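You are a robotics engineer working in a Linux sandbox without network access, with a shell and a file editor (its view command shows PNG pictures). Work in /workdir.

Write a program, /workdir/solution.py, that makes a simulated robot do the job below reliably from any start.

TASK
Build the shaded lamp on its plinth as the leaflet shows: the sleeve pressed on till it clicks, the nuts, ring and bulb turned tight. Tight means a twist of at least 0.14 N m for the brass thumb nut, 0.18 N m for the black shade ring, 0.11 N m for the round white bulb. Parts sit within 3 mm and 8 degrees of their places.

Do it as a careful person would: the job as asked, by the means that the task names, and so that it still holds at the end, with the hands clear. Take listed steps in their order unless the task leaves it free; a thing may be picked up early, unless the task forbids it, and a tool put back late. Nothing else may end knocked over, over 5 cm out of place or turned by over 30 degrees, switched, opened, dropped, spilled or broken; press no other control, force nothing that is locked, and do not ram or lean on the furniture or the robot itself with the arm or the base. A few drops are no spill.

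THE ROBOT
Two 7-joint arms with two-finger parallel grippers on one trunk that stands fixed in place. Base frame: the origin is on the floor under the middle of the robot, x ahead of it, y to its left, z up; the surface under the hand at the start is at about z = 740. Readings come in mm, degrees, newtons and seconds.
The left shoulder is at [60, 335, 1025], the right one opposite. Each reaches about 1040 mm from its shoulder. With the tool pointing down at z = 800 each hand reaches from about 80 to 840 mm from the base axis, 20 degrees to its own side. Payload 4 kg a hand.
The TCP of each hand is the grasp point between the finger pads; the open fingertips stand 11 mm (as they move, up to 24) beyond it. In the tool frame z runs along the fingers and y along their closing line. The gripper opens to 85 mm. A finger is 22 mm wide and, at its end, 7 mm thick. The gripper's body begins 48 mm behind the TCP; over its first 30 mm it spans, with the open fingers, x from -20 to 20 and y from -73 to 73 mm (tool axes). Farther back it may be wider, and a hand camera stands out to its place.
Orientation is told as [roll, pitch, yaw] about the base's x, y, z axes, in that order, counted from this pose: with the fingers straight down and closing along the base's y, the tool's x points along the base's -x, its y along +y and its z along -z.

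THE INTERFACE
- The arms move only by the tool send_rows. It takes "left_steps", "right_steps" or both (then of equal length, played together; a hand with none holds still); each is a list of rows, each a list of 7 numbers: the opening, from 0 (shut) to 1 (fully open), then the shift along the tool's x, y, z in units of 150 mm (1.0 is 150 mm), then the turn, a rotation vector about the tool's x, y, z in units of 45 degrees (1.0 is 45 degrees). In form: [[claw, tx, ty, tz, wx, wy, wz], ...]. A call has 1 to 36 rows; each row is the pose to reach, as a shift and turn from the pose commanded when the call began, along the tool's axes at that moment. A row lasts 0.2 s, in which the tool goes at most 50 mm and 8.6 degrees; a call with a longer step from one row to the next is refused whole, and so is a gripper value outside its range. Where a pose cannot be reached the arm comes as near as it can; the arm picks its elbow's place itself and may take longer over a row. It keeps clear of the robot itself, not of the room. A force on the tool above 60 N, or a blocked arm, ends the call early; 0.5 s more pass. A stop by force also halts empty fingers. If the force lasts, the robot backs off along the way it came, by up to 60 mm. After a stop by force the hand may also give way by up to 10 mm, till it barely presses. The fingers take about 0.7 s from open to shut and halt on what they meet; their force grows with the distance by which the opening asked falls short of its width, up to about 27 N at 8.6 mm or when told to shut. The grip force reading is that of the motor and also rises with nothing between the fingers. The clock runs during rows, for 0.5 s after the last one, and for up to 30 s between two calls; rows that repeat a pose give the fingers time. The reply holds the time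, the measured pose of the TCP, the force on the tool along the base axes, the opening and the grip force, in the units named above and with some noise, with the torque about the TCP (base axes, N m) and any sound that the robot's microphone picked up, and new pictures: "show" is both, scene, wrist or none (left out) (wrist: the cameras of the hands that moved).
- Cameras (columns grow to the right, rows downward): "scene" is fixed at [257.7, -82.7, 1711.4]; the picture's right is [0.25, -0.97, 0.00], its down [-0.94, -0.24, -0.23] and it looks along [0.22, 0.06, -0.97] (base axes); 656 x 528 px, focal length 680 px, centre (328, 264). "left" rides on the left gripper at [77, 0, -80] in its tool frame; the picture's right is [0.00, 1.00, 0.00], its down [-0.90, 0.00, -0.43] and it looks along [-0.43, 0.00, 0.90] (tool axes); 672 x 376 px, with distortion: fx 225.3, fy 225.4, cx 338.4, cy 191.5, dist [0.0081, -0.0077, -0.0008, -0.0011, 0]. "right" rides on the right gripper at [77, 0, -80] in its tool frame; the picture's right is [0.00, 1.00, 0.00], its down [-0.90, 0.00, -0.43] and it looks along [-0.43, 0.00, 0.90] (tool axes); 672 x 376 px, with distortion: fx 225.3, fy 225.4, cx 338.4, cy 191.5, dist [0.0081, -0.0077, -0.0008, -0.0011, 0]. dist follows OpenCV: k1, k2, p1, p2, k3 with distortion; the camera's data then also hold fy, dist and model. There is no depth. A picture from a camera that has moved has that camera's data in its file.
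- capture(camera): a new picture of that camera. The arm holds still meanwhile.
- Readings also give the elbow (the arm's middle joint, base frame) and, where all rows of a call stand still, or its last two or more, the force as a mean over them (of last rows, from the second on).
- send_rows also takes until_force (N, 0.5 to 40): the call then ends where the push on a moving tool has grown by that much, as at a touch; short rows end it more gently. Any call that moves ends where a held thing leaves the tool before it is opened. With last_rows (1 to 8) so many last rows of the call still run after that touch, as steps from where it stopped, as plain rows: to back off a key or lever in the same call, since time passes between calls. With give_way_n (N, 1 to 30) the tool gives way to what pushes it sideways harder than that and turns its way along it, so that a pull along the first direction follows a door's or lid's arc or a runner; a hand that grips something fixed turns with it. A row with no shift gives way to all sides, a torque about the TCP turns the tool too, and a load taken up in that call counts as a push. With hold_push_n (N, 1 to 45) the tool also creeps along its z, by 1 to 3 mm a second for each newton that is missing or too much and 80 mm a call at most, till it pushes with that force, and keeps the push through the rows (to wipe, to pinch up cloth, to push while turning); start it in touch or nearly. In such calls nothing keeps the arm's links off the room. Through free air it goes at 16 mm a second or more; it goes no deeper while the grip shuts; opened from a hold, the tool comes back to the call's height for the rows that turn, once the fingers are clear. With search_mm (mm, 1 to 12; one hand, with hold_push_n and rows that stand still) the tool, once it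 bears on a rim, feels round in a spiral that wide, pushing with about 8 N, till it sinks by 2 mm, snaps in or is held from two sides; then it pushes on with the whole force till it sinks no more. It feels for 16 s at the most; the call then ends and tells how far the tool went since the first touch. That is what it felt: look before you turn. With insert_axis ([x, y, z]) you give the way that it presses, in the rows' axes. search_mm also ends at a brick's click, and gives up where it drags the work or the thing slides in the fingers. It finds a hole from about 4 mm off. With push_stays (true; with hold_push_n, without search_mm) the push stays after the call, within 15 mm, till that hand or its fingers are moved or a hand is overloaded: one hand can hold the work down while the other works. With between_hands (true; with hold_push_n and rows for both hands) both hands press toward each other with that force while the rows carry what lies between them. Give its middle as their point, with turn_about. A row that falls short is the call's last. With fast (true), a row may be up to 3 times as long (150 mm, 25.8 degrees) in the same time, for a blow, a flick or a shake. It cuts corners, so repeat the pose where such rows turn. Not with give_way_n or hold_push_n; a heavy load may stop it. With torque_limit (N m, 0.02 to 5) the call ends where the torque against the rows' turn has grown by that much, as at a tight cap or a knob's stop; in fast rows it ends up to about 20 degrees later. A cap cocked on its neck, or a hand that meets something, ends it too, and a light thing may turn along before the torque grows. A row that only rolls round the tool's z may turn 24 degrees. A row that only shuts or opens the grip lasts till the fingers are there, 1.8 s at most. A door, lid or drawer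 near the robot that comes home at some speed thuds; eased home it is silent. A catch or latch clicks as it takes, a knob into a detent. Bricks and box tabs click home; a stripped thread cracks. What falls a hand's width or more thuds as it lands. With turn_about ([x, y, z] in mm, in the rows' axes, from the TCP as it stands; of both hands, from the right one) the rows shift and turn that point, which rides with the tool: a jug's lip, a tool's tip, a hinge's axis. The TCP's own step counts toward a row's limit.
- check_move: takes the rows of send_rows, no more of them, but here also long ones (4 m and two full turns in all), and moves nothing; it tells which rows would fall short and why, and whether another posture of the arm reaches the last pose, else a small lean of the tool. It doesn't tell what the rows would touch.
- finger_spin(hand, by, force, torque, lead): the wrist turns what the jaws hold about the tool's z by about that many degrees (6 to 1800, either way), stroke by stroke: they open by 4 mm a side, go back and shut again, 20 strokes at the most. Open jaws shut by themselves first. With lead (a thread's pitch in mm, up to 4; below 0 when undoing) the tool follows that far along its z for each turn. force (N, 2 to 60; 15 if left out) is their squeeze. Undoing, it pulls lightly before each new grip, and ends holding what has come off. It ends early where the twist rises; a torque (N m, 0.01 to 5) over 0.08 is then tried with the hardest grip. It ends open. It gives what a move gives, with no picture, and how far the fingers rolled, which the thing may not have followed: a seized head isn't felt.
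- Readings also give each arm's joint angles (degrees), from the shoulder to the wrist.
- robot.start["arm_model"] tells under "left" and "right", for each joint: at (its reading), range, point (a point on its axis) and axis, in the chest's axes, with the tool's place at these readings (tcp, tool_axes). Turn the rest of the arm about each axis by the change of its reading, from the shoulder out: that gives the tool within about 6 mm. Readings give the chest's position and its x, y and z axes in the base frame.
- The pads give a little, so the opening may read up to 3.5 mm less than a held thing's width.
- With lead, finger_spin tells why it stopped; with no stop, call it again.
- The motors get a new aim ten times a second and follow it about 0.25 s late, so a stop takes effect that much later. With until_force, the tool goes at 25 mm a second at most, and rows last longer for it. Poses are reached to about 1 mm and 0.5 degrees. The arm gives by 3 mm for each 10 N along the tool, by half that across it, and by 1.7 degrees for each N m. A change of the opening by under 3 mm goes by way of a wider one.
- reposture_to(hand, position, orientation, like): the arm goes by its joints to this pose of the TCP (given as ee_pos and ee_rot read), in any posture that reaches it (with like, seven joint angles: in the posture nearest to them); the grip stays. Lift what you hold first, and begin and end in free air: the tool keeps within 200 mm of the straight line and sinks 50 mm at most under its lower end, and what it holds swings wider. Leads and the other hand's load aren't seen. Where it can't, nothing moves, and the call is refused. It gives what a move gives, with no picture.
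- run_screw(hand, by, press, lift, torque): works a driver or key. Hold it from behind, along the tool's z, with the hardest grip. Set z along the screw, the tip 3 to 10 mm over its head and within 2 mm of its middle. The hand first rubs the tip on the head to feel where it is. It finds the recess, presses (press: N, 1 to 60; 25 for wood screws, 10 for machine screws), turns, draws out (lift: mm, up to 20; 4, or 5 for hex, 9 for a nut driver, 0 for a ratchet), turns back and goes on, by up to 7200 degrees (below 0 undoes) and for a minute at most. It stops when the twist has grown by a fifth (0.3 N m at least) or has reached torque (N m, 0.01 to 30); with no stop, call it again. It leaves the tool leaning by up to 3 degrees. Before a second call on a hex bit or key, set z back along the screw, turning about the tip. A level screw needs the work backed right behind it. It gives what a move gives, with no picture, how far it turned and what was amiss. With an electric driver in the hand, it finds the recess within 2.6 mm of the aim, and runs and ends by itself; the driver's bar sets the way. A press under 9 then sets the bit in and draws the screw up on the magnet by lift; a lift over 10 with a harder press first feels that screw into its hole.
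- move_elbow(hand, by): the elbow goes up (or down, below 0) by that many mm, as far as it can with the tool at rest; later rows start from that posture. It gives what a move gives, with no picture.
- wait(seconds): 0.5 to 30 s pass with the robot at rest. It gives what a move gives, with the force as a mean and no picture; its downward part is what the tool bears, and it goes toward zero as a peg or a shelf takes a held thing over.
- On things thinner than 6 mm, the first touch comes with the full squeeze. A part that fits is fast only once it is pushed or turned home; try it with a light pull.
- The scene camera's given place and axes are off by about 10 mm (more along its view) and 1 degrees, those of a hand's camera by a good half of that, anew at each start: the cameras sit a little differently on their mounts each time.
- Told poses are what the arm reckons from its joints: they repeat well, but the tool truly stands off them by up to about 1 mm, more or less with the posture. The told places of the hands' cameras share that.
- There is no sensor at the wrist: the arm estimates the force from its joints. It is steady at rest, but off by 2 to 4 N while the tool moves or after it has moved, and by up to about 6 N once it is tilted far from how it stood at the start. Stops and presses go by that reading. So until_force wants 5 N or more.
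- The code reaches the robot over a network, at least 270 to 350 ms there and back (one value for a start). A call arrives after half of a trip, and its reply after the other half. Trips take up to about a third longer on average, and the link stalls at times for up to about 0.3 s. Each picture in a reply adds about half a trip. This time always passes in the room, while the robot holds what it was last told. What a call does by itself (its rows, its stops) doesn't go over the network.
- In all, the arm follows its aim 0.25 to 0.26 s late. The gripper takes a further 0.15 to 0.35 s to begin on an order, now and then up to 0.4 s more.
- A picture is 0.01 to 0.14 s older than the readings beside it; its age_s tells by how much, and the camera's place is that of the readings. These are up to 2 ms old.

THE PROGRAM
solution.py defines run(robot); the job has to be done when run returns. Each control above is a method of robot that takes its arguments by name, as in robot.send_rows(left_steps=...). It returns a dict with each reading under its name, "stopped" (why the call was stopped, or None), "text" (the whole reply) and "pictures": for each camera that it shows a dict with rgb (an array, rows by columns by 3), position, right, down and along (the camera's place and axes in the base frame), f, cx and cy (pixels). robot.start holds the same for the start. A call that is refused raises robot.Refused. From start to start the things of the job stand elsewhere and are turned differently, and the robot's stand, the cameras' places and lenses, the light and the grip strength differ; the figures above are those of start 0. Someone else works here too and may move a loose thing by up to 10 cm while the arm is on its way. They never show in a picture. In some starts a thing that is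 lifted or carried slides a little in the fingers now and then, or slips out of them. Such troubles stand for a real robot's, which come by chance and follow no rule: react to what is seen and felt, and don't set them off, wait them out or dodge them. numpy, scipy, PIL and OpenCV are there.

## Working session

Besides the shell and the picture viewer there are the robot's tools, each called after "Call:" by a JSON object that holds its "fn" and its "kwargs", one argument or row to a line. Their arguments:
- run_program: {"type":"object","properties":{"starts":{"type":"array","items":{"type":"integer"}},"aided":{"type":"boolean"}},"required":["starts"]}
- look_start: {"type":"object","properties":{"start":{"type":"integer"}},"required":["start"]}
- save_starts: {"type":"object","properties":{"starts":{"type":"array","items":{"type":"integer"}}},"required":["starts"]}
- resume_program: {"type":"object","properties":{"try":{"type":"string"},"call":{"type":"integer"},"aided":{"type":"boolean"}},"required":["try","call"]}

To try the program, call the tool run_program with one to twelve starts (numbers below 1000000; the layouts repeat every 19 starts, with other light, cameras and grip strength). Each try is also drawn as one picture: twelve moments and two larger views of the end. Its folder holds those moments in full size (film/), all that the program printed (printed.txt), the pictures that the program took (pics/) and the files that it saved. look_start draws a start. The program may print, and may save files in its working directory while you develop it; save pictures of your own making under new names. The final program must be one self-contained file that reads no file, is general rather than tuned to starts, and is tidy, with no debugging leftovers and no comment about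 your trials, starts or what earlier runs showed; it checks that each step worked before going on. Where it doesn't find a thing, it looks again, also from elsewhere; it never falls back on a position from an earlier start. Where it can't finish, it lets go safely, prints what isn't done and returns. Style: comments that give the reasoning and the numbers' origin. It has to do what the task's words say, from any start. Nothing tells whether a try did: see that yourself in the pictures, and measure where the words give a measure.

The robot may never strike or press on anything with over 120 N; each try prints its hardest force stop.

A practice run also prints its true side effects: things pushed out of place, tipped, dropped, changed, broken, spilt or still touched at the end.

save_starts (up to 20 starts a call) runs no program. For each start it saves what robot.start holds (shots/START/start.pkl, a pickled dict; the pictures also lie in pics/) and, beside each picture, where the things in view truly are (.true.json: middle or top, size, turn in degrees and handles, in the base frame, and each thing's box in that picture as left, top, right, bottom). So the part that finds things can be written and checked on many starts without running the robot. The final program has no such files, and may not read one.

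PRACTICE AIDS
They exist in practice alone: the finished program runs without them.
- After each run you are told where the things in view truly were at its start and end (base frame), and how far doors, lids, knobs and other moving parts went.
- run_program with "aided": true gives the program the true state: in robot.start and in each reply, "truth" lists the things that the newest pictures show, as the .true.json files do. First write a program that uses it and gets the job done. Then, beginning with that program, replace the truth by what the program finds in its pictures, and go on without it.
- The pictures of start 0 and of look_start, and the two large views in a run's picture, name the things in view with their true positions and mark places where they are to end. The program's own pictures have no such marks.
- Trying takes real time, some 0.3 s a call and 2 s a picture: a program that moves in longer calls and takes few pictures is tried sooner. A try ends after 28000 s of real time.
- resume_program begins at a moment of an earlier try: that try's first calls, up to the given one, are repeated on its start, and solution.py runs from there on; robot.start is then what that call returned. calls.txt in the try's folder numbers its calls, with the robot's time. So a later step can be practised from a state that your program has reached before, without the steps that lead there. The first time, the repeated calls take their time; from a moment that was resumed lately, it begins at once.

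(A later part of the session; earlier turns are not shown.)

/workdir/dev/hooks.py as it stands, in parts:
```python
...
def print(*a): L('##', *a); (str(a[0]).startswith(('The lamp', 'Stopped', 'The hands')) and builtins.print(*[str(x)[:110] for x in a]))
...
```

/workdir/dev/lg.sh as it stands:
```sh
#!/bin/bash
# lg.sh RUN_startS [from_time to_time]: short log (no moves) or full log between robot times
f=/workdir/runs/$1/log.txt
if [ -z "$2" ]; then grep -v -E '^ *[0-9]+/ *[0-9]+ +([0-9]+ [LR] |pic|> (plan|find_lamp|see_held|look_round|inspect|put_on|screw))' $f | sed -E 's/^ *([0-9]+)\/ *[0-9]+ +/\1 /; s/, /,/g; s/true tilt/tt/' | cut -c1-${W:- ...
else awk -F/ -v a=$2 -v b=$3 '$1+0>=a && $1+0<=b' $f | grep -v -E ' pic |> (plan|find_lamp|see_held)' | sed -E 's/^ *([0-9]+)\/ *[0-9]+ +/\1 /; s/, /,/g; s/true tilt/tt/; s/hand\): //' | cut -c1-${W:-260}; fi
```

```bash
cd /workdir; cat dev/src/d_find.py | sed -n 1,140p
```

```text
# ---------------------------------------------------------------- the bench

def sheet_of_points(xs, ys, z):
    x, y = np.meshgrid(xs, ys, indexing='ij')
    return np.dstack([x, y, np.zeros(x.shape) + z])


def colour_map(views, name, points):
    """The share of the pictures that show that colour at each point; 0 where none sees it."""
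    total, weights = 0, 1e-3
    for view in views:
        uv, depth = view.project(points)
        weight = view.sees(uv, depth) * (250 / np.maximum(depth, 200)) ** 2
        total, weights = total + weight * lookup(view.colour(name), uv) / 255, weights + weight
    return np.float32(total / weights)


def mat_colour(views):
    """The mat is the one large green thing: about a tenth of a picture from above the bench."""
    pixels = np.vstack([cv2.resize(v.rgb, None, fx=0.25, fy=0.25, interpolation=cv2.INTER_AREA).reshape(-1, 3)
                        for v in views]).astype(np.float32)
    green = np.log(pixels + 30) @ [-0.5, 1, -0.5]
    return np.median(pixels[green > np.percentile(green, 93)], 0)


def find_board(views, table):
    """The board's pose to a few mm: a green oblong with the brown plinth behind its middle.
    Its x points to the back. Returns None if there is no such thing."""
    cell = 4
    points = sheet_of_points(np.arange(-100, 1200, cell), np.arange(-750, 750, cell), table + BOARD.height)
    mat, wood = colour_map(views, 'mat', points), colour_map(views, 'wood', points)
    patch, best = sheet_of_points(*[np.arange(-80, 81) * cell] * 2, 0), (0.6, None)
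    for yaw in np.arange(-75, 76, 1.5):
        u, v, _ = np.moveaxis(patch @ turn(UP, yaw), 2, 0)
        beyond = np.maximum(abs(u) - 121, abs(v) - 264)
        plinth = (abs(u - PLINTH_BACK) < 50) & (abs(v) < 70)
        inner, border, margin = (beyond < 0) & ~plinth, (beyond > -20) & (beyond < 0), (beyond > 0) & (beyond < 20)
        green = 0.5 * inner / inner.sum() + 0.5 * border / border.sum() - margin / margin.sum()
        score = cv2.filter2D(mat, -1, np.float32(green)) + cv2.filter2D(wood, -1, np.float32(0.5 * plinth / plinth.sum()))
        top = np.unravel_index(score.argmax(), score.shape)
        if score[top] > best[0]:
            best = score[top], Pose([*points[top][:2], table], turn(UP, yaw))
    return best[1]


class Bench:
    """The board with what is fixed on and round it, as maps of heights in the board's frame."""

    CELL, CORNER, CELLS = 1.5, np.array([-330.0, -600.0]), (540, 800)

    def __init__(self, board, spots=np.zeros((0, 3)), views=()):
        """spots are points seen in the views; those on the leaflet tell where its foot stands."""
        self.board = board
        u, v = np.indices(self.CELLS) * self.CELL + self.CORNER[:, None, None]
        self.ground = np.float32(BOARD.height * ((abs(u) < 125) & (abs(v) < 268)))
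        self.ground[(abs(u - PLINTH_BACK) < 62) & (abs(v) < 34)] = 23       # the plinth's four blocks
        self.ground[(abs(u - PLINTH_BACK) < 24) & (abs(v) < 83)] = 23
        block = (abs(u - BULB_BLOCK[0]) < 24) & (abs(v - BULB_BLOCK[1]) < 24)
        self.ground[block & (np.hypot(u - BULB_BLOCK[0], v - BULB_BLOCK[1]) > 17)] = 35

        lean = math.tan(math.radians(36))       # of the leaflets, which are 265 mm high
        x, y, z = board.inverse()(spots).T
        on = (x > 130) & (x - lean * z > 110) & (x - lean * z < 260) & (abs(y) < 200) & (z > 20) & (z < 260)
        behind, beside = u - 140, -np.inf       # if it is not made out: close to the board, and all along it
        if on.sum() > 30:
            foot, slant = least_squares(lambda f: (x - lean * z - f[0] - f[1] * y)[on], [np.median((x - lean * z)[on]), 0],
                                        loss='cauchy', f_scale=3).x
            # Its sides, 420 mm apart, show as edges in its plane.
            y, z = np.meshgrid(np.arange(-320, 321), np.arange(20, 110, 4))
            plane, rising = board(np.dstack([foot + slant * y + lean * z, y - slant * lean * z, z])), board.R @ [lean, 0, 1]
            shown = [(view, *view.across(plane, rising)) for view in views]
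            edges = sum((view.rough_edges(uv, normal) * seen).sum(0) for view, uv, seen, normal in shown)
            middle = np.argmax(edges[:-420] + edges[420:]) - 110
            behind, beside = u - foot - slant * v, abs(v + slant * (u - foot) - middle) - 210
        neighbour = (v < -287) & (u > -127)     # the next board, with its kit and its leaflet
        self.elsewhere = (behind > 8) & (beside < 0) | neighbour & (v < -305)
        self.barred = np.float32(np.maximum.reduce([
            self.ground, 35 * block, np.clip((behind + 4) / lean, 0, 270) * (beside < 6),
            neighbour * np.maximum(np.where(v < -305, 48, 13), np.clip((u - 108) / lean, 0, 270))]))

    def cell(self, points):
        local = (points - self.board.p) @ self.board.R
        index = np.rint((local[..., :2] - self.CORNER) / self.CELL).astype(int)
        return index[..., 0].clip(0, self.CELLS[0] - 1), index[..., 1].clip(0, self.CELLS[1] - 1)

    def relief(self, things, margin, wary=True):
        """A function that tells how far points are above the bench with these things on it.
        All is taken as wider (or narrower) by the margin, and, if wary, as high as it may be."""
        tops = np.zeros(self.CELLS, np.float32)
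        for thing in things:
            points = thing.pose(thing.shape.skin)
            np.maximum.at(tops, self.cell(points), points[:, 2] - self.board.p[2])
        heights = cv2.morphologyEx(tops, cv2.MORPH_CLOSE, np.ones((5, 5), np.uint8))
        disc = cv2.getStructuringElement(cv2.MORPH_ELLIPSE, [2 * round(abs(margin) / self.CELL) + 1] * 2)
        heights = (cv2.dilate if margin > 0 else cv2.erode)(np.maximum(heights, self.barred if wary else self.ground), disc)
        return lambda points: points[..., 2] - self.board.p[2] - heights[self.cell(points)]

    def support(self, things):
        """A function that tells how far sets of points would fall till they rest. A map of heights
        has no overhangs, so up to 30 % of them may pass a thing by, as under the sleeve's flange."""
        firm, loose = (self.relief(some, -1.5, False) for some in ([t for t in things if t.shape in (PLINTH, HOLDER)], things))
        return lambda points: np.minimum(firm(points).min(-1), np.percentile(loose(points), 30, axis=-1))


# ---------------------------------------------------------------- finding a part

def likeness(part, middles, axes, views):
    """For many poses at once (the shape's middles and axes): how well its outline lies on
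    edges, and by how much its colour stands out. Returns a score of both, and how much of that
    colour shows on it and beside it."""
    shape, sums = part.shape, np.zeros((4, len(middles)))
    for view in views:
        uv, depth = view.project(middles)
        near = np.flatnonzero(view.sees(uv, depth) & (depth < 400))
        if not len(near):
            continue
        R, sight = axes[near], unit(view.pose.p - middles[near])
        z = R[:, :, 2]
        if shape.round:
            y = unit(np.cross(z, sight))
            R = np.stack([np.cross(y, z), y, z], 2)
        rows, dots = shape.sketch(np.degrees(np.arccos((z * sight).sum(1))))
        back, origins = np.float32(R.swapaxes(1, 2)), np.float32(middles[near] - z * shape.middle[2])[:, None]
        uv, seen, normal = view.across(rows[..., :3] @ back + origins, rows[..., 3:6] @ back)
        shown = lookup(view.colour(part.colour), view.project(dots @ back + origins)[0]) / 255
        weight = seen.mean(1) ** 2 * (250 / np.maximum(depth[near], 200)) ** 2
        edge = (view.rough_edges(uv, normal) * seen).sum(1) / (seen.sum(1) + 1)
        sums[:, near] += weight * np.array([np.ones(len(near)), edge, shown[:, :24].mean(1), shown[:, 24:].mean(1)])
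    edge, inside, beside = sums[1:] / (sums[0] + 0.3)
    return edge + 0.5 * inside - 0.6 * beside, inside, beside


def candidates(part, views, bench, others, places, was):
    """The likeliest poses of a part that lies somewhere among the places (a sheet of points).
    Poses are sown where its colour shows, let down onto the bench, and bred: the best of each
    patch and of each way up go on, with ever smaller random changes."""
    shape, rng, fall = part.shape, np.random.default_rng(0), bench.support(others)
    places = places - fall(places[..., None, :])[..., None] * UP
```

```bash
cd /workdir; grep -h "not on yet" runs/050_*/log.txt | cut -c1-170 | sed 's/^ *[0-9.]* //' | sort | uniq -c | sort -rn; for s in 245 241; do echo == $s; grep -E "not on yet|is on\." runs/050_start$s/log.txt | cut -c1-170; done
```

```text
      1 965/1344 ## The thumb nut is not on yet: the thumb nut is not to be seen.
      1 962/1647 ## The shade ring is not on yet: the sleeve's catch let go.
      1 945/1594 ## The shade ring is not on yet: the sleeve's catch let go.
      1 918/1592 ## The shade ring is not on yet: the sleeve's catch let go.
      1 906/1573 ## The shade ring is not on yet: the sleeve's catch let go.
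      1 845/1507 ## The shade is not on yet: stopped in row 6 (right hand): the held thing left the tool; the commanded pose is now the measured one.
      1 819/1166 ## The thumb nut is not on yet: the thumb nut is not to be seen.
      1 667/ 986 ## The thumb nut is not on yet: the thumb nut is not to be seen.
      1 494/ 724 ## The thumb nut is not on yet: neither hand can get at the thumb nut.
      1 476/ 857 ## The thumb nut is not on yet: stopped in row 14 (left hand): the held thing left the tool; the commanded pose is now the measured one.
      1 471/ 866 ## The thumb nut is not on yet: the right arm fell short.
      1 458/ 840 ## The thumb nut is not on yet: stopped in row 10 (left hand): the held thing left the tool; the commanded pose is now the measured one.
      1 421/ 760 ## The thumb nut is not on yet: stopped in row 1 (right hand): the held thing left the tool; the commanded pose is now the measured one.
      1 308/ 486 ## The thumb nut is not on yet: the fingers closed to 0.0 mm on the insert.
      1 272/ 448 ## The thumb nut is not on yet: the thumb nut is not to be seen.
      1 1662/2488 ## The bulb is not on yet: the sleeve's catch let go.
      1 1539/2359 ## The bulb is not on yet: the sleeve's catch let go.
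      1 148/ 297 ## The thumb nut is not on yet: stopped in row 11 (left hand): the held thing left the tool; the commanded pose is now the measured one.
      1 1386/2175 ## The bulb is not on yet: the sleeve's catch let go.
      1 1270/2036 ## The bulb is not on yet: the sleeve's catch let go.
      1 1125/1548 ## The thumb nut is not on yet: the thumb nut is not to be seen.
      1 108/ 282 ## The holder is not on yet: stopped in row 7 (right hand): the held thing left the tool; the commanded pose is now the measured one.
      1 105/ 279 ## The holder is not on yet: the fingers closed to 0.0 mm on the holder.
      1 1002/1666 ## The shade ring is not on yet: the sleeve's catch let go.
== 245
 105/ 279 ## The holder is not on yet: the fingers closed to 0.0 mm on the holder.
 170/ 362 ## The holder is on.
 432/ 799 ## The thumb nut is on.
 476/ 857 ## The thumb nut is not on yet: stopped in row 14 (left hand): the held thing left the tool; the commanded pose is now the measured one.
 698/1249 ## The thumb nut is on.
 743/1319 ## The insert is on.
 794/1398 ## The sleeve is on.
 850/1472 ## The shade is on.
 945/1594 ## The shade ring is not on yet: the sleeve's catch let go.
1002/1666 ## The shade ring is not on yet: the sleeve's catch let go.
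1174/1921 ## The shade ring is on.
1270/2036 ## The bulb is not on yet: the sleeve's catch let go.
1386/2175 ## The bulb is not on yet: the sleeve's catch let go.
1539/2359 ## The bulb is not on yet: the sleeve's catch let go.
1662/2488 ## The bulb is not on yet: the sleeve's catch let go.
1793/2641 ## The bulb is on.
== 241
 194/ 361 ## The holder is on.
 415/ 747 ## The thumb nut is on.
 686/1242 ## The thumb nut is on.
 725/1297 ## The insert is on.
 766/1362 ## The sleeve is on.
 811/1435 ## The shade is on.
 906/1573 ## The shade ring is not on yet: the sleeve's catch let go.
 962/1647 ## The shade ring is not on yet: the sleeve's catch let go.
1149/1944 ## The shade ring is on.
1289/2136 ## The bulb is on.
```

```bash
cd /workdir; grep -n "pop" runs/050_*/log.txt | cut -c1-260
```

```text
runs/050_start232/log.txt:578: 905/1570    428 R 23  [425.6, 62.0, 833.3] [0.0, 0.1, -58.5] F [-0.2, -1.6, 0.0] Tz -0.21 w 55.4 9.9 j [64, 42]  ['heard: pop']
runs/050_start241/log.txt:608: 894/1558    450 L 25  [525.9, 60.1, 839.8] [-0.3, 0.1, -21.2] F [1.6, 0.2, 2.0] Tz 0.04 w 56.0 7.7 j [69, 135]  ['heard: pop']
runs/050_start245/log.txt:634: 931/1578    457 L 25  [423.8, -39.3, 837.8] [-0.2, 0.2, -39.6] F [-0.5, -0.5, -0.8] Tz 0.06 w 55.6 4.8 j [69, 134]  ['heard: pop']
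runs/050_start245/log.txt:886:1259/2020    636 L 25  [424.2, -38.5, 870.0] [-0.2, -0.1, -25.4] F [-0.6, -1.6, -0.1] Tz 0.2 w 44.8 2.3 j [63, 133]  ['heard: pop']
runs/050_start245/log.txt:974:1374/2160    699 L 25  [423.6, -38.1, 868.5] [0.1, -0.1, -26.9] F [-0.7, -1.1, -1.9] Tz -0.06 w 44.8 2.7 j [63, 134]  ['heard: pop']
runs/050_start245/log.txt:1079:1524/2341    779 L 2  [423.0, -38.6, 864.1] [0.0, -0.1, -129.6] F [0.1, -0.3, -0.2] Tz 0.14 w 44.8 12.0 j [56, -83]  ['heard: pop']
runs/050_start245/log.txt:1171:1649/2474    845 L 8  [423.4, -38.3, 861.9] [-0.1, -0.1, 178.9] F [-0.4, -2.4, -1.0] Tz 0.16 w 44.8 2.1 j [55, -40]  ['heard: pop']
```

```bash
cd /workdir; W=200 dev/lg.sh 050_start245 1174 1400 | grep -v check | cut -c1-190 | head -150
```

```text
1174 590 L 2  [422.5,-38.2,874.1] [0.0,0.2,-135.2] F [-1.0,0.3,-1.9] Tz 0.0 w 64.0 0.1 j [57,-78]  
1174 < find_lamp sleeve moved [1.1,-0.6,0.0] 0.00deg share 0.43 n 434 [424.4,-38.5,807.0] tilt 0 | err [0.4,0.5,-1.0] tt 0
1174 < inspect left 0.7 shares [0.62,0.62,0.38] [424.4,-38.5,812.8] tilt 0 | err [0.4,0.5,-0.2] tt 0
1174 ## The shade ring is on.
1174 === mount bulb at call 591
1174 > pick_up bulb
1174 < plan left final True lean 0 grasp [0.0,0.0,66.2] open 62 picktilt 0 posture [105.4,64.0,-52.9,621.0] -> [424.4,-38.5,797.7] tilt 0 posture [111.6,59.9,-49.9,542.7]
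1177 593 L 1  [422.6,-38.1,874.0] [0.0,0.2,-135.2] F [-1.1,0.4,-1.9] Tz 0.06 w 62.0 0.0 j [57,-78]  
1180 594 L 8  [219.1,-190.6,861.2] [-0.1,0.0,-164.8] F [-0.6,-0.3,-0.9] Tz 0.01 w 62.0 0.0 j [58,-81]  
1184 596 L 4  [252.1,-317.2,861.5] [0.0,0.1,-164.8] F [-0.2,-1.1,-1.0] Tz 0.19 w 62.0 0.1 j [79,-84]  
1186 598 L 2  [235.4,-254.5,861.1] [-0.1,0.1,-164.8] F [-0.2,-0.3,-0.5] Tz 0.12 w 62.0 0.0 j [67,-83]  
1186 locate bulb (87,87) [234.2,-253.9,779.3] tilt 0 | err [-0.8,0.1,0.3] tt 0 1.6s
1186 < plan left final True lean 0 grasp [0.0,0.0,66.2] open 62 picktilt 0 posture [105.5,64.0,-52.9,621.0] -> [424.4,-38.5,797.7] tilt 0 posture [111.6,59.9,-49.9,542.7]
1190 601 L 1  [234.2,-254.4,860.8] [-0.1,0.1,-164.8] F [0.7,-0.4,-0.6] Tz 0.04 w 62.0 0.1 j [67,-83]  
1194 602 L 14 f9 [234.8,-254.7,805.7] [-0.1,0.0,-164.8] F [1.2,-2.4,0.7] Tz 0.18 w 62.0 0.0 j [60,-82]  
1196 603 L 1  [234.7,-254.8,806.5] [-0.1,0.1,-164.8] F [0.9,-1.6,0.5] Tz 0.18 w 44.8 29.7 j [60,-82]  
1196 > put_on bulb
1200 604 L 20  [434.9,-85.7,910.3] [-0.2,-0.1,-136.3] F [1.2,-1.6,0.0] Tz 0.18 w 44.8 29.9 j [68,-82]  
1204 606 L 10  [379.9,8.2,910.5] [-0.2,-0.1,-136.3] F [0.2,-1.1,-0.4] Tz 0.12 w 44.8 29.9 j [57,-78]  
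1208 608 L 8  [424.7,-37.7,911.2] [-0.2,-0.1,-136.2] F [0.5,-0.9,-0.4] Tz -0.09 w 44.8 30.2 j [63,-78]  
1208 < see_held moved [0.0,0.7,0.4] 0.0deg shares [0.62,0.43,0.54,0.54] [424.9,-38.4,884.3] tilt 0 | err [-0.1,-0.4,0.3] tt 1
1208 < find_lamp sleeve moved [0.0,0.1,0.0] 0.00deg share 0.50 n 325 [424.4,-38.5,807.0] tilt 0 | err [0.4,0.5,-1.0] tt 0
1209 610 L 1  [423.5,-37.5,897.7] [0.1,0.1,-136.3] F [-0.5,-0.3,-1.1] Tz 0.05 w 44.8 29.8 j [61,-78]  
1212 611 L 11 f6 [424.2,-37.8,875.6] [0.2,0.2,-136.2] F [0.1,-1.1,-0.1] Tz 0.09 w 44.8 29.7 j [57,-77]  
1214 612 L 1  [424.2,-37.8,875.9] [0.2,0.2,-136.2] F [-0.1,-0.8,-0.4] Tz 0.1 w 52.8 0.0 j [57,-77]  
1216 613 L 3  [423.4,-37.2,911.1] [0.2,0.2,-136.3] F [0.5,-1.1,-0.7] Tz -0.1 w 52.8 0.1 j [62,-78]  
1216 > inspect bulb
1218 614 L 1  [423.6,-37.2,910.7] [0.2,0.2,-136.2] F [0.2,-0.6,-0.8] Tz -0.1 w 60.0 0.0 j [62,-78]  
1219 615 L 4  [378.1,7.7,931.6] [0.4,0.1,-135.0] F [0.4,-1.8,-0.7] Tz 0.07 w 60.0 0.0 j [59,-80]  
1222 617 L 4  [470.7,-84.6,931.3] [-0.1,0.1,-134.9] F [-0.1,-0.6,-1.3] Tz -0.03 w 60.0 0.1 j [74,-81]  
1224 619 L 2  [423.5,-38.6,931.2] [0.0,0.1,-135.0] F [1.8,-1.3,-0.4] Tz 0.02 w 60.0 0.0 j [66,-80]  
1224 < find_lamp sleeve moved [0.2,-0.1,0.0] 0.00deg share 0.45 n 228 [424.6,-38.6,807.0] tilt 0 | err [0.6,0.4,-1.0] tt 0
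1224 < inspect left 10.2 shares [0.27,0.62,0.62] [424.6,-38.6,847.1] tilt 0 | err [0.6,0.4,0.1] tt 0
1224 > screw bulb
1226 621 L 1  [423.9,-38.7,930.9] [-0.1,0.1,-134.9] F [1.2,-1.0,0.1] Tz 0.07 w 52.8 0.1 j [66,-80]  
1227 622 L 1  [424.8,-37.9,923.3] [-0.1,0.1,-134.9] F [0.8,-1.1,0.7] Tz 0.27 w 52.8 0.2 j [65,-80]  
1232 623 L 17 f9 [424.9,-39.2,872.9] [-0.1,0.1,-134.9] F [0.3,-1.3,-0.2] Tz 0.08 w 52.8 0.0 j [58,-79]  
1232 > find_axis bulb
1234 624 L 6  [424.7,-39.0,872.6] [0.1,0.1,-72.6] F [-0.5,-1.4,-1.1] Tz 0.12 w 52.8 0.0 j [60,-131]  
1235 625 L 2  [425.0,-38.7,873.3] [0.1,0.1,-87.8] F [0.2,-1.3,-0.9] Tz 0.11 w 52.8 0.1 j [60,-118]  
1238 627 L 8  [425.1,-38.3,872.6] [-0.1,-0.2,-177.8] F [0.6,-0.6,-0.9] Tz -0.05 w 52.8 0.1 j [57,-42]  
1241 629 L 8  [425.2,-39.0,872.5] [-0.1,-0.1,92.3] F [-0.3,-1.7,-0.4] Tz 0.07 w 52.8 0.3 j [57,33]  
1244 631 L 8  [425.1,-38.5,872.9] [-0.2,0.3,2.3] F [-0.4,-0.9,-1.6] Tz 0.04 w 52.8 0.0 j [61,110]  
1244 < find_axis [424.2  -38.92] was [424.6,-38.6,807.9] z 808.1 share 0.32 [424.2,-38.9,847.4] tilt 0 | err [0.2,0.1,0.4] tt 0
1250 633 L 23  [425.1,-38.5,872.9] [0.2,-0.1,-85.1] F [0.0,-0.9,-0.7] Tz 0.14 w 52.8 0.1 j [60,-121]  
1251 634 L 1  [424.0,-38.5,872.8] [0.1,-0.1,-85.3] F [0.4,-1.1,-1.7] Tz 0.06 w 52.8 0.0 j [59,-120]  
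1253 635 L 1  [423.7,-39.3,872.9] [0.1,-0.1,-85.4] F [-0.2,-1.2,-0.8] Tz 0.13 w 44.8 0.4 j [60,-120]  
1259 636 L 25  [424.2,-38.5,870.0] [-0.2,-0.1,-25.4] F [-0.6,-1.6,-0.1] Tz 0.2 w 44.8 2.3 j [63,133]  ['heard: pop']
1260 637 L 1  [424.2,-38.6,870.1] [-0.2,-0.1,-25.2] F [-0.6,-1.1,0.2] Tz 0.17 w 52.0 0.0 j [63,133]  
1261 638 L 1  [424.2,-38.6,870.1] [-0.2,-0.1,-25.2] F [-0.6,-1.1,0.4] Tz 0.2 w 52.0 0.0 j [63,133]  
1262 639 L 2  [423.7,-37.9,910.0] [-0.2,-0.1,-25.1] F [1.2,-1.4,-1.0] Tz -0.26 w 52.0 0.0 j [68,135]  
1262 < screw tight False left 6.0
1262 > inspect bulb
1264 640 L 1  [423.7,-38.2,909.8] [-0.2,-0.1,-25.2] F [0.9,-1.6,-0.9] Tz -0.19 w 60.0 0.1 j [68,135]  
1266 641 L 6  [424.1,26.4,931.2] [-0.1,0.2,0.2] F [1.6,-0.8,-1.8] Tz -0.08 w 60.0 0.1 j [65,118]  
1268 643 L 4  [424.8,-104.3,930.4] [0.2,0.2,0.1] F [-0.7,-0.4,-0.4] Tz -0.01 w 60.0 0.0 j [75,111]  
1270 645 L 2  [424.3,-38.2,931.4] [0.0,-0.1,0.1] F [-0.1,-1.4,-1.7] Tz -0.07 w 60.0 0.1 j [69,114]  
1270 < find_lamp sleeve moved [-0.7,0.2,0.0] 0.00deg share 0.49 n 246 [423.8,-38.4,807.0] tilt 0 | err [-2.2,0.6,-1.0] tt 0
1270 < inspect left 9.2 shares [0.31,0.64,0.64] [423.8,-38.4,846.1] tilt 0 | err [-2.2,0.6,0.1] tt 0
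1270 ## The bulb is not on yet: the sleeve's catch let go.
1270 > recover
1270 > straighten
1273 647 L 3  [424.5,-38.5,1000.6] [0.1,-0.1,0.1] F [0.1,-0.6,-1.3] Tz 0.11 w 60.0 0.1 j [80,116]  
1276 648 L reposture_to  [400.0,260.0,1060.5] [-0.1,7.7,24.9] F [1.8,-2.6,-2.0] Tz -0.02 w 60.0 0.0 j [83,140]  
1276 === mount bulb at call 648
1276 > click_home
1276 > inspect bulb
1279 649 L 8  [391.3,18.5,930.6] [0.0,0.4,30.1] F [-0.6,-1.2,-1.0] Tz 0.11 w 60.0 0.1 j [61,90]  
1281 651 L 4  [456.3,-94.1,930.7] [0.2,0.4,30.2] F [-1.0,1.4,-0.8] Tz 0.08 w 60.0 0.1 j [75,89]  
1284 653 L 2  [423.4,-38.9,930.2] [0.1,0.2,30.2] F [0.6,-0.3,-0.6] Tz 0.03 w 60.0 0.1 j [68,88]  
1284 < find_lamp sleeve moved [-0.4,-0.2,0.0] 0.00deg share 0.48 n 215 [423.4,-38.5,807.0] tilt 0 | err [-2.6,0.5,-1.0] tt 0
1284 < inspect left 8.9 shares [0.31,0.65,0.66] [423.4,-38.6,845.9] tilt 0 | err [-2.6,0.4,-0.1] tt 0
1286 655 L 1  [423.5,-38.8,930.4] [0.1,0.2,30.2] F [0.1,-0.3,-0.7] Tz -0.02 w 52.8 0.1 j [68,88]  
1288 656 L 1  [423.6,-39.3,923.0] [0.1,0.2,30.2] F [-1.2,-1.4,0.2] Tz 0.0 w 52.8 0.0 j [66,88]  
1292 657 L 17 f9 [423.7,-38.7,873.2] [0.1,0.2,30.2] F [-0.7,-1.2,1.4] Tz 0.05 w 52.8 0.1 j [59,86]  
1292 > find_axis bulb
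1298 658 L 21  [423.8,-39.1,873.1] [0.2,0.0,-83.8] F [-0.8,-0.4,-0.9] Tz 0.03 w 53.2 0.1 j [59,-122]  
1299 659 L 2  [423.2,-39.2,872.9] [0.0,0.1,-99.1] F [-0.3,-0.6,0.2] Tz 0.02 w 52.8 0.1 j [59,-109]  
1302 661 L 8  [423.4,-38.6,873.2] [0.0,0.0,170.9] F [-0.7,0.0,-0.4] Tz 0.18 w 52.8 0.1 j [56,-33]  
1305 663 L 8  [423.4,-38.4,873.3] [-0.1,-0.2,80.9] F [-0.6,-1.2,-0.8] Tz 0.16 w 53.2 0.1 j [57,42]  
1308 665 L 8  [423.8,-38.5,873.4] [-0.1,-0.1,-9.3] F [-0.7,-1.7,-0.9] Tz 0.08 w 52.8 0.1 j [62,119]  
1308 < find_axis [424.18 -38.64] was [423.4,-38.5,806.6] z 806.9 share 0.38 [424.2,-38.7,846.2] tilt 0 | err [-1.8,0.3,0.2] tt 0
1310 667 L 1  [423.8,-38.7,873.5] [-0.1,-0.1,-9.0] F [-0.7,-1.9,-0.5] Tz 0.1 w 52.8 0.1 j [62,119]  
1312 668 L 1  [423.8,-38.8,873.7] [0.0,-0.1,-9.0] F [-0.7,-1.8,1.5] Tz 0.1 w 44.8 30.0 j [62,119]  
1314 669 L 4  [424.0,-38.4,885.2] [0.0,-0.1,-9.0] F [0.2,-1.9,-2.6] Tz -0.01 w 44.8 29.6 j [64,120]  
1316 670 L 7 f12 [424.2,-39.4,874.4] [0.0,-0.1,-9.1] F [-0.4,0.1,2.6] Tz -0.02 w 44.8 29.5 j [62,119]  
1316 off [0.0,-0.8,2.2]
1318 671 L 1  [424.2,-39.3,874.8] [0.0,-0.1,-9.1] F [0.1,-0.8,-0.4] Tz -0.05 w 48.0 0.0 j [62,119]  
1318 off [0.0,-0.7,2.6]
1321 672 L 11 f10 [424.6,-38.5,841.3] [0.0,-0.1,-9.1] F [0.2,-1.2,2.2] Tz 0.2 w 48.0 0.5 j [58,118]  
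1324 673 L 10 f18 [423.9,-39.2,840.3] [0.2,-0.3,-9.0] F [0.2,-0.8,1.7] Tz 0.17 w 48.0 0.1 j [58,117] row 10 (left TOUCH; cmd now lies on the row's line,as far along as the tool got ['heard: 
1326 674 L 1  [423.9,-39.1,841.1] [0.2,-0.3,-9.1] F [0.0,-1.6,-1.2] Tz 0.09 w 48.0 0.2 j [58,117]  
1327 675 L 1  [424.2,-39.2,841.4] [0.2,0.2,-9.0] F [0.3,-1.8,-0.6] Tz 0.11 w 52.8 0.1 j [58,118]  
1328 676 L 2  [423.9,-38.5,881.4] [0.1,0.0,-9.1] F [-1.1,-0.5,-2.7] Tz -0.04 w 52.8 0.0 j [63,120]  
1328 > inspect bulb
1330 677 L 1  [423.9,-38.6,881.2] [0.1,0.1,-9.1] F [-0.5,-0.7,-1.9] Tz -0.08 w 60.0 0.1 j [63,120]  
1332 678 L 6  [422.7,-103.5,930.7] [0.1,0.1,-0.2] F [0.2,-0.6,-0.2] Tz -0.01 w 60.0 0.1 j [75,111]  
1334 680 L 4  [422.7,26.4,930.6] [-0.3,0.1,-0.3] F [0.0,-1.0,-0.9] Tz 0.07 w 60.0 0.1 j [65,118]  
1336 682 L 2  [423.2,-39.5,930.2] [0.1,0.0,0.2] F [-0.2,-0.6,-0.6] Tz 0.21 w 60.0 0.1 j [69,113]  
1336 < find_lamp sleeve moved [0.1,1.0,0.0] 0.00deg share 0.55 n 237 [423.5,-37.6,807.0] tilt 0 | err [-0.5,1.4,-1.0] tt 0
1336 < inspect left 9.3 shares [0.29,0.66,0.66] [423.5,-37.6,846.2] tilt 0 | err [-0.5,1.4,0.2] tt 0
1336 > screw bulb
1338 684 L 1  [423.3,-39.1,930.6] [0.0,-0.1,0.2] F [0.3,-0.2,-1.0] Tz 0.21 w 52.8 0.1 j [69,113]  
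1339 685 L 1  [424.2,-37.8,922.4] [0.0,-0.1,0.2] F [-0.2,-0.4,0.6] Tz 0.09 w 52.8 0.0 j [68,113]  
1344 686 L 17 f9 [424.2,-37.6,871.8] [0.0,-0.1,0.2] F [-0.9,-0.8,-0.7] Tz 0.12 w 52.8 0.1 j [61,111]  
1344 > find_axis bulb
1349 687 L 23  [424.3,-37.2,871.7] [0.2,-0.1,-86.6] F [1.0,-0.5,-0.5] Tz -0.07 w 52.8 0.0 j [59,-119]  
1350 688 L 2  [424.2,-37.6,871.7] [0.1,0.0,-101.5] F [0.7,-1.3,0.0] Tz 0.11 w 52.8 0.1 j [58,-107]  
1353 690 L 8  [424.2,-38.0,872.6] [0.2,0.0,168.0] F [-0.7,-0.7,0.5] Tz 0.13 w 52.8 0.1 j [56,-31]  
1356 692 L 8  [424.5,-37.1,871.9] [-0.2,-0.2,78.0] F [-0.7,-1.3,-0.7] Tz 0.0 w 52.8 0.1 j [57,45]  
1360 694 L 8  [424.0,-37.4,872.0] [0.1,-0.1,-12.0] F [0.4,-0.9,-0.9] Tz 0.02 w 52.8 0.0 j [62,121]  
1360 < find_axis [423.81 -38.29] was [423.5,-37.6,807.0] z 807.1 share 0.39 [423.8,-38.3,846.4] tilt 0 | err [-0.2,0.7,0.4] tt 0
1366 696 L 24  [423.8,-37.8,872.1] [0.3,-0.1,-86.6] F [-1.2,0.2,-0.5] Tz -0.02 w 52.8 0.0 j [59,-119]  
1367 697 L 1  [423.7,-37.8,870.9] [0.2,0.0,-86.9] F [-0.9,0.1,-0.7] Tz 0.01 w 52.8 0.1 j [59,-119]  
1368 698 L 1  [423.7,-38.5,871.1] [0.2,-0.1,-86.9] F [-0.6,-0.9,-1.1] Tz -0.01 w 44.8 1.7 j [59,-119]  
1374 699 L 25  [423.6,-38.1,868.5] [0.1,-0.1,-26.9] F [-0.7,-1.1,-1.9] Tz -0.06 w 44.8 2.7 j [63,134]  ['heard: pop']
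1376 700 L 1  [423.8,-38.3,868.5] [0.2,0.0,-26.8] F [-0.9,-0.7,-1.0] Tz -0.09 w 51.2 0.0 j [63,134]  
1377 701 L 1  [423.8,-38.3,868.5] [0.2,0.0,-26.7] F [-0.9,-0.9,-1.0] Tz -0.07 w 52.0 0.0 j [63,134]  
1378 702 L 2  [423.8,-37.8,908.5] [0.2,-0.1,-26.7] F [0.5,-0.9,-0.4] Tz -0.07 w 52.0 0.1 j [68,136]  
1378 < screw tight False left 4.8
1378 > inspect bulb
1380 703 L 1  [423.7,-38.0,908.3] [0.2,0.0,-26.8] F [1.2,-1.0,-0.1] Tz -0.03 w 60.0 0.0 j [68,136]  
1382 704 L 6  [423.4,-102.9,930.8] [0.2,0.0,-0.1] F [-0.5,-0.3,-0.8] Tz -0.04 w 60.0 0.1 j [75,111]  
1384 706 L 4  [422.7,27.4,930.7] [0.0,-0.1,-0.3] F [-0.3,-2.6,-0.4] Tz 0.04 w 60.0 0.1 j [65,118]  
1386 708 L 2  [424.0,-37.8,931.1] [0.1,0.1,0.4] F [0.0,-0.3,-0.5] Tz 0.1 w 60.0 0.1 j [70,113]  
1386 < find_lamp sleeve moved [0.1,-0.5,0.0] 0.00deg share 0.41 n 212 [423.6,-38.1,807.0] tilt 0 | err [-0.4,-0.1,-1.0] tt 0
1386 < inspect left 6.5 shares [0.66,0.67,0.66] [423.5,-38.1,843.5] tilt 0 | err [-0.5,-0.1,0.5] tt 0
1386 ## The bulb is not on yet: the sleeve's catch let go.
1386 > recover
1386 > straighten
1389 710 L 3  [423.6,-37.2,1000.0] [-0.1,0.0,0.3] F [0.7,-1.0,-1.7] Tz -0.1 w 60.0 0.1 j [79,116]  
1392 711 L reposture_to  [399.6,260.4,1060.5] [0.0,8.0,24.9] F [0.7,-1.3,-1.5] Tz -0.15 w 60.0 0.0 j [83,140]  
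1392 === mount bulb at call 711
1392 > click_home
1392 > inspect bulb
1394 712 L 8  [392.1,17.7,930.1] [0.0,-0.1,30.2] F [-0.6,0.1,-0.8] Tz 0.11 w 60.0 0.1 j [61,89]  
1394 off [1.0,-0.5,-1.1]
1396 714 L 4  [457.0,-94.3,931.1] [0.1,0.0,30.1] F [-0.1,0.3,-2.1] Tz 0.08 w 60.0 0.1 j [75,88]  
1398 716 L 2  [423.1,-37.8,930.5] [-0.3,-0.1,30.1] F [1.1,-2.8,-0.3] Tz -0.13 w 60.0 0.0 j [67,88]  
1398 < find_lamp sleeve moved [-0.3,0.3,0.0] 0.00deg share 0.44 n 228 [423.3,-37.7,807.0] tilt 0 | err [-0.7,0.3,-1.0] tt 0
1398 < inspect left 6.1 shares [0.57,0.57,0.57] [423.3,-37.8,843.0] tilt 0 | err [-0.7,0.2,0.0] tt 0
```

```bash
cd /workdir; cat w/pops.py | head -40; cat > w/slips.py <<'EOF'
import re,sys,glob
import numpy as np
for f in sorted(glob.glob('runs/0[345]*_start*/log.txt')):
    L=open(f).read().split('\n')
    board=None
    for i,l in enumerate(L):
        m=re.search(r'survey board \[([^\]]*)\]',l)
        if m: board=m.group(1)
        if 'left the tool' in l and re.search(r' \d+ [LR] \d+',l):
            m=re.search(r'\[([^\]]*)\] \[([^\]]*)\]',l)
            pos=np.array([float(x) for x in m.group(1).split(',')])
            part=None
            for k in range(i,0,-1):
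                mm=re.search(r'> (put_on|pick_up) (.*)',L[k])
                if mm: part=mm.group(2).strip();break
            nxt=None
            for k in range(i+1,min(i+150,len(L))):
                mm=re.search(r'locate '+part+r' \(.*?\) \[([^\]]*)\] tilt (\d+) \| err \[([^\]]*)\] tt (\d+)',L[k])
                if mm:
                    p=np.array([float(x) for x in mm.group(1).split(',')]);e=np.array([float(x) for x in mm.group(3).split(',')])
                    nxt=(p-e,int(mm.group(4)));break
            snd=re.search(r"heard: [a-z, ]*",l)
            print(f[5:-8],part,'board',board,'tcp',pos.round(),'->',None if nxt is None else (nxt[0].round(),nxt[1],'d %.0f'%np.hypot(*(nxt[0]-pos)[:2])),snd.group(0) if snd else '')
EOF
python3 w/slips.py | cut -c1-200
```

```text
import re,glob,sys
for f in sorted(glob.glob(f'runs/{sys.argv[1]}_start*/log.txt')):
    on=False; out=[]
    for l in open(f):
        if '> screw '+sys.argv[2] in l: on=True; out.append('|'); prev=None
        if '< screw' in l or '! screw' in l: on=False
        m=re.match(r' *\d+/ *\d+ +(\d+) ([LR]) (\d+) +(f\d+)? *\[(.*?)\] \[(.*?)\] F \[(.*?)\] Tz (\S+) w (\S+) (\S+)',l)
        if on and m:
            n=int(m[3]); w=float(m[9]); g=float(m[10]); pop='pop' in l
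            if g>0.45 or pop: out.append(('%s%.1f'%('c' if n==1 else 's%d:'%n if n!=25 else 'S',g))+('*POP*' if pop else ''))
    print(f.split('/')[1][-3:],' '.join(out))
031_start117 bulb board 475.5, 59.5, 740.0 tcp [527.  59. 867.] -> None 
031_start117 bulb board 475.5, 59.5, 740.0 tcp [524.  61. 842.] -> None 
031_start121 thumb nut board 473.9, 59.7, 740.0 tcp [593. 114. 827.] -> None 
031_start124 thumb nut board 576.1, 24.4, 740.0 tcp [586.  -4. 834.] -> None 
031_start126 holder board 375.2, 60.4, 740.0 tcp [450. 199. 809.] -> None 
031_start126 thumb nut board 375.2, 60.4, 740.0 tcp [426. 107. 812.] -> None 
031_start128 thumb nut board 525.5, -39.5, 740.0 tcp [576.   7. 812.] -> None 
031_start130 thumb nut board 474.9, 10.5, 740.0 tcp [525. -35. 813.] -> None 
031_start130 thumb nut board 474.9, 10.5, 740.0 tcp [526. -35. 810.] -> None 
031_start130 thumb nut board 474.9, 10.5, 740.0 tcp [526.  57. 811.] -> None 
031_start130 shade board 474.9, 10.5, 740.0 tcp [536. -52. 874.] -> None 
032_start146 thumb nut board 475.6, 58.7, 740.0 tcp [361. 184. 805.] -> None 
032_start147 thumb nut board 524.7, -39.6, 740.0 tcp [575. -85. 810.] -> None 
033_start156 thumb nut board 374.8, 59.4, 740.0 tcp [338.  86. 809.] -> None 
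033_start156 bulb board 374.8, 59.4, 740.0 tcp [425.  60. 843.] -> None 
033_start159 thumb nut board 475.7, 61.0, 740.0 tcp [526.  15. 815.] -> None 
033_start159 thumb nut board 475.7, 61.0, 740.0 tcp [524.  18. 814.] -> None 
033_start159 thumb nut board 475.7, 61.0, 740.0 tcp [524.  17. 814.] -> None 
033_start159 thumb nut board 475.7, 61.0, 740.0 tcp [526.  15. 811.] -> None 
033_start159 thumb nut board 475.7, 61.0, 740.0 tcp [527. 107. 815.] -> None 
033_start163 bulb board 374.4, 110.7, 740.0 tcp [425. 110. 842.] -> None 
033_start163 bulb board 374.4, 110.7, 740.0 tcp [425. 110. 841.] -> None 
033_start164 thumb nut board 375.0, 60.0, 740.0 tcp [426. 107. 813.] -> None 
033_start164 thumb nut board 375.0, 60.0, 740.0 tcp [426. 107. 813.] -> None 
033_start164 thumb nut board 375.0, 60.0, 740.0 tcp [427. 107. 813.] -> None 
033_start164 thumb nut board 375.0, 60.0, 740.0 tcp [427. 107. 813.] -> None 
033_start165 thumb nut board 474.7, 59.4, 740.0 tcp [526.  14. 809.] -> None 
033_start165 thumb nut board 474.7, 59.4, 740.0 tcp [526. 105. 813.] -> None 
033_start165 bulb board 474.7, 59.4, 740.0 tcp [525.  59. 842.] -> None 
033_start166 bulb board 524.7, -40.7, 740.0 tcp [574. -42. 842.] -> None 
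033_start167 bulb board 375.0, -39.8, 740.0 tcp [425. -38. 842.] -> None 
033_start170 bulb board 425.7, -90.3, 740.0 tcp [475. -90. 841.] -> None 
033_start170 bulb board 425.7, -90.3, 740.0 tcp [476. -91. 842.] -> None 
045_start172 thumb nut board 374.8, -40.2, 740.0 tcp [354.  23. 836.] -> None 
045_start175 holder board 374.9, 60.1, 740.0 tcp [436. 174. 814.] -> None 
045_start175 sleeve board 374.9, 60.1, 740.0 tcp [351. 241. 819.] -> None 
045_start176 thumb nut board 474.7, -39.9, 740.0 tcp [439.  -8. 809.] -> None 
045_start176 bulb board 474.7, -39.9, 740.0 tcp [526. -40. 874.] -> None 
045_start178 thumb nut board 474.9, 60.3, 740.0 tcp [526. 106. 810.] -> None 
045_start178 insert board 474.9, 60.3, 740.0 tcp [335. 148. 782.] -> None 
045_start178 shade ring board 474.9, 60.3, 740.0 tcp [524.  61. 836.] -> None 
045_start183 thumb nut board 375.1, 60.0, 740.0 tcp [425.  15. 815.] -> None 
045_start183 thumb nut board 375.1, 60.0, 740.0 tcp [426.  15. 814.] -> None 
045_start183 thumb nut board 375.1, 60.0, 740.0 tcp [425.  15. 811.] -> None 
045_start183 thumb nut board 375.1, 60.0, 740.0 tcp [426.  15. 811.] -> None 
045_start183 thumb nut board 375.1, 60.0, 740.0 tcp [250.  -2. 799.] -> None 
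045_start183 shade board 375.1, 60.0, 740.0 tcp [339. -17. 873.] -> None 
045_start187 shade ring board 474.6, 10.1, 740.0 tcp [525.  11. 859.] -> None 
045_start188 shade ring board 374.9, -40.3, 740.0 tcp [ 434. -103.  872.] -> None 
045_start188 shade ring board 374.9, -40.3, 740.0 tcp [ 434. -104.  874.] -> None 
046_start4015 thumb nut board 424.1, 60.3, 740.0 tcp [413.  34. 834.] -> None 
047_start196 shade ring board 424.5, 59.4, 740.0 tcp [475.  60. 835.] -> None 
047_start200 thumb nut board 576.7, 24.1, 740.0 tcp [586.  74. 833.] -> None 
047_start200 thumb nut board 576.7, 24.1, 740.0 tcp [645.  27. 813.] -> None 
047_start200 thumb nut board 576.7, 24.1, 740.0 tcp [645.  27. 811.] -> None 
047_start200 thumb nut board 576.7, 24.1, 740.0 tcp [580.  93. 811.] -> None 
047_start201 thumb nut board 374.9, 110.4, 740.0 tcp [425.  65. 808.] -> None 
047_start201 thumb nut board 374.9, 110.4, 740.0 tcp [426. 157. 811.] -> None 
047_start201 thumb nut board 374.9, 110.4, 740.0 tcp [426. 157. 811.] -> None 
047_start201 thumb nut board 374.9, 110.4, 740.0 tcp [426. 157. 810.] -> None 
047_start203 thumb nut board 474.5, 60.0, 740.0 tcp [330. 242. 776.] -> None 
047_start203 bulb board 474.5, 60.0, 740.0 tcp [524.  59. 843.] -> None 
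047_start205 bulb board 374.5, -40.2, 740.0 tcp [423. -38. 842.] -> None 
047_start206 thumb nut board 475.4, 10.2, 740.0 tcp [355.  71. 813.] -> None 
047_start207 thumb nut board 374.9, -40.4, 740.0 tcp [243. 150. 835.] -> None 
048_start210 thumb nut board 374.7, -40.4, 740.0 tcp [313.  23. 835.] -> None 
048_start211 bulb board 374.8, -90.4, 740.0 tcp [426. -89. 868.] -> None 
048_start211 bulb board 374.8, -90.4, 740.0 tcp [425. -90. 866.] -> None 
048_start212 thumb nut board 474.7, 59.6, 740.0 tcp [464. 126. 834.] -> None 
048_start218 bulb board 524.9, 10.4, 740.0 tcp [576.  10. 865.] -> None 
048_start226 bulb board 375.0, -40.5, 740.0 tcp [425. -40. 873.] -> None 
048_start227 bulb board 424.8, -88.7, 740.0 tcp [475. -88. 864.] -> None 
050_start230 thumb nut board 374.7, -89.9, 740.0 tcp [ 425. -136.  811.] -> None 
050_start230 thumb nut board 374.7, -89.9, 740.0 tcp [ 425. -136.  812.] -> None 
050_start230 thumb nut board 374.7, -89.9, 740.0 tcp [426. -43. 811.] -> None 
050_start231 bulb board 475.2, 60.5, 740.0 tcp [526.  59. 875.] -> None 
050_start232 shade ring board 374.7, 59.9, 740.0 tcp [426.  62. 836.] -> None 
050_start233 thumb nut board 474.3, -40.1, 740.0 tcp [524. -85. 811.] -> None 
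050_start233 thumb nut board 474.3, -40.1, 740.0 tcp [525.   7. 809.] -> None 
050_start236 holder board 475.1, -39.9, 740.0 tcp [551.  70. 824.] -> None 
050_start236 thumb nut board 475.1, -39.9, 740.0 tcp [467. -22. 833.] -> None 
050_start238 thumb nut board 575.8, 24.9, 740.0 tcp [547.  51. 818.] -> None 
050_start240 thumb nut board 374.9, 59.8, 740.0 tcp [425.  15. 814.] -> None 
050_start240 thumb nut board 374.9, 59.8, 740.0 tcp [426.  15. 808.] -> None 
050_start240 thumb nut board 374.9, 59.8, 740.0 tcp [426. 106. 813.] -> None 
050_start240 thumb nut board 374.9, 59.8, 740.0 tcp [426. 106. 812.] -> None 
050_start240 shade board 374.9, 59.8, 740.0 tcp [368. 116. 876.] -> None 
050_start241 thumb nut board 474.6, 59.9, 740.0 tcp [526.  15. 811.] -> None 
050_start241 thumb nut board 474.6, 59.9, 740.0 tcp [526. 105. 811.] -> None 
050_start244 thumb nut board 475.0, 10.0, 740.0 tcp [598. 195. 828.] -> None heard: thud, thud
050_start245 thumb nut board 374.8, -39.4, 740.0 tcp [319. -27. 801.] -> None 
050_start245 bulb board 374.8, -39.4, 740.0 tcp [424. -38. 863.] -> None 
050_start245 bulb board 374.8, -39.4, 740.0 tcp [423. -38. 842.] -> None 
```

```bash
cd /workdir; cat > w/slips.py <<'EOF'
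import re,sys,glob
import numpy as np
V=lambda s:np.array([float(x) for x in s.replace(',',' ').split()])
for f in sorted(glob.glob('runs/0[2345]*_start*/log.txt')):
    L=open(f).read().split('\n')
    board=None
    for i,l in enumerate(L):
        m=re.search(r'survey board \[([^\]]*)\]',l)
        if m: board=V(m.group(1))
        if 'left the tool' in l and re.search(r' \d+ [LR] \d+',l) and any('not on yet: stopped' in x for x in L[i+1:i+5]):
            m=re.search(r'\[([^\]]*)\] \[([^\]]*)\]',l)
            pos=V(m.group(1))
            part=None
            for k in range(i,0,-1):
                mm=re.search(r'> (put_on|pick_up|screw) (.*)',L[k])
                if mm: part=mm.group(2).strip();break
            nxt=None
            for k in range(i+1,min(i+150,len(L))):
                mm=re.search(r'locate '+part+r' \(.*?\) \[([^\]]*)\] tilt +(\d+) \| err \[([^\]]*)\] tt (\d+)',L[k])
                if mm:
                    nxt=(V(mm.group(1))-V(mm.group(3)),int(mm.group(4)));break
            snd=re.search(r"heard: [a-z, ]*",l)
            if board is None: board=np.zeros(3)
            print(f[5:-8],part,'uv',(pos-board)[:2].round(),'z',pos[2].round(),'->',None if nxt is None else ((nxt[0]-board).round(),nxt[1],'d %.0f'%np.hypot(*(nxt[0]-pos)[:2])),snd.group(0) if snd else '')
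EOF
python3 w/slips.py | cut -c1-200 | sed 's/array//'
```

```text
031_start121 thumb nut uv [119.  54.] z 827.0 -> None 
031_start124 thumb nut uv [  9. -29.] z 834.0 -> None 
031_start126 holder uv [ 75. 139.] z 809.0 -> None 
031_start130 shade uv [ 61. -63.] z 874.0 -> None 
032_start146 thumb nut uv [-115.  125.] z 805.0 -> None 
033_start156 thumb nut uv [-37.  26.] z 809.0 -> None 
045_start172 thumb nut uv [-20.  63.] z 836.0 -> None 
045_start175 holder uv [ 61. 114.] z 814.0 -> None 
045_start175 sleeve uv [-24. 181.] z 819.0 -> None 
045_start176 thumb nut uv [-36.  32.] z 809.0 -> None 
045_start183 thumb nut uv [-125.  -62.] z 799.0 -> None 
045_start183 shade uv [-36. -77.] z 873.0 -> None 
045_start187 shade ring uv [51.  1.] z 859.0 -> None 
045_start188 shade ring uv [ 60. -63.] z 872.0 -> None 
045_start188 shade ring uv [ 59. -64.] z 874.0 -> None 
046_start4015 thumb nut uv [-11. -27.] z 834.0 -> None 
047_start200 thumb nut uv [ 9. 50.] z 833.0 -> None 
047_start206 thumb nut uv [-120.   61.] z 813.0 -> None 
047_start207 thumb nut uv [-131.  190.] z 835.0 -> None 
048_start210 thumb nut uv [-61.  63.] z 835.0 -> None 
048_start212 thumb nut uv [-11.  67.] z 834.0 -> None 
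050_start236 holder uv [ 76. 109.] z 824.0 -> None 
050_start236 thumb nut uv [-8. 18.] z 833.0 -> None 
050_start238 thumb nut uv [-29.  26.] z 818.0 -> None 
050_start240 shade uv [-6. 56.] z 876.0 -> None 
050_start244 thumb nut uv [123. 185.] z 828.0 -> None heard: thud, thud
050_start245 thumb nut uv [-56.  12.] z 801.0 -> None 
```

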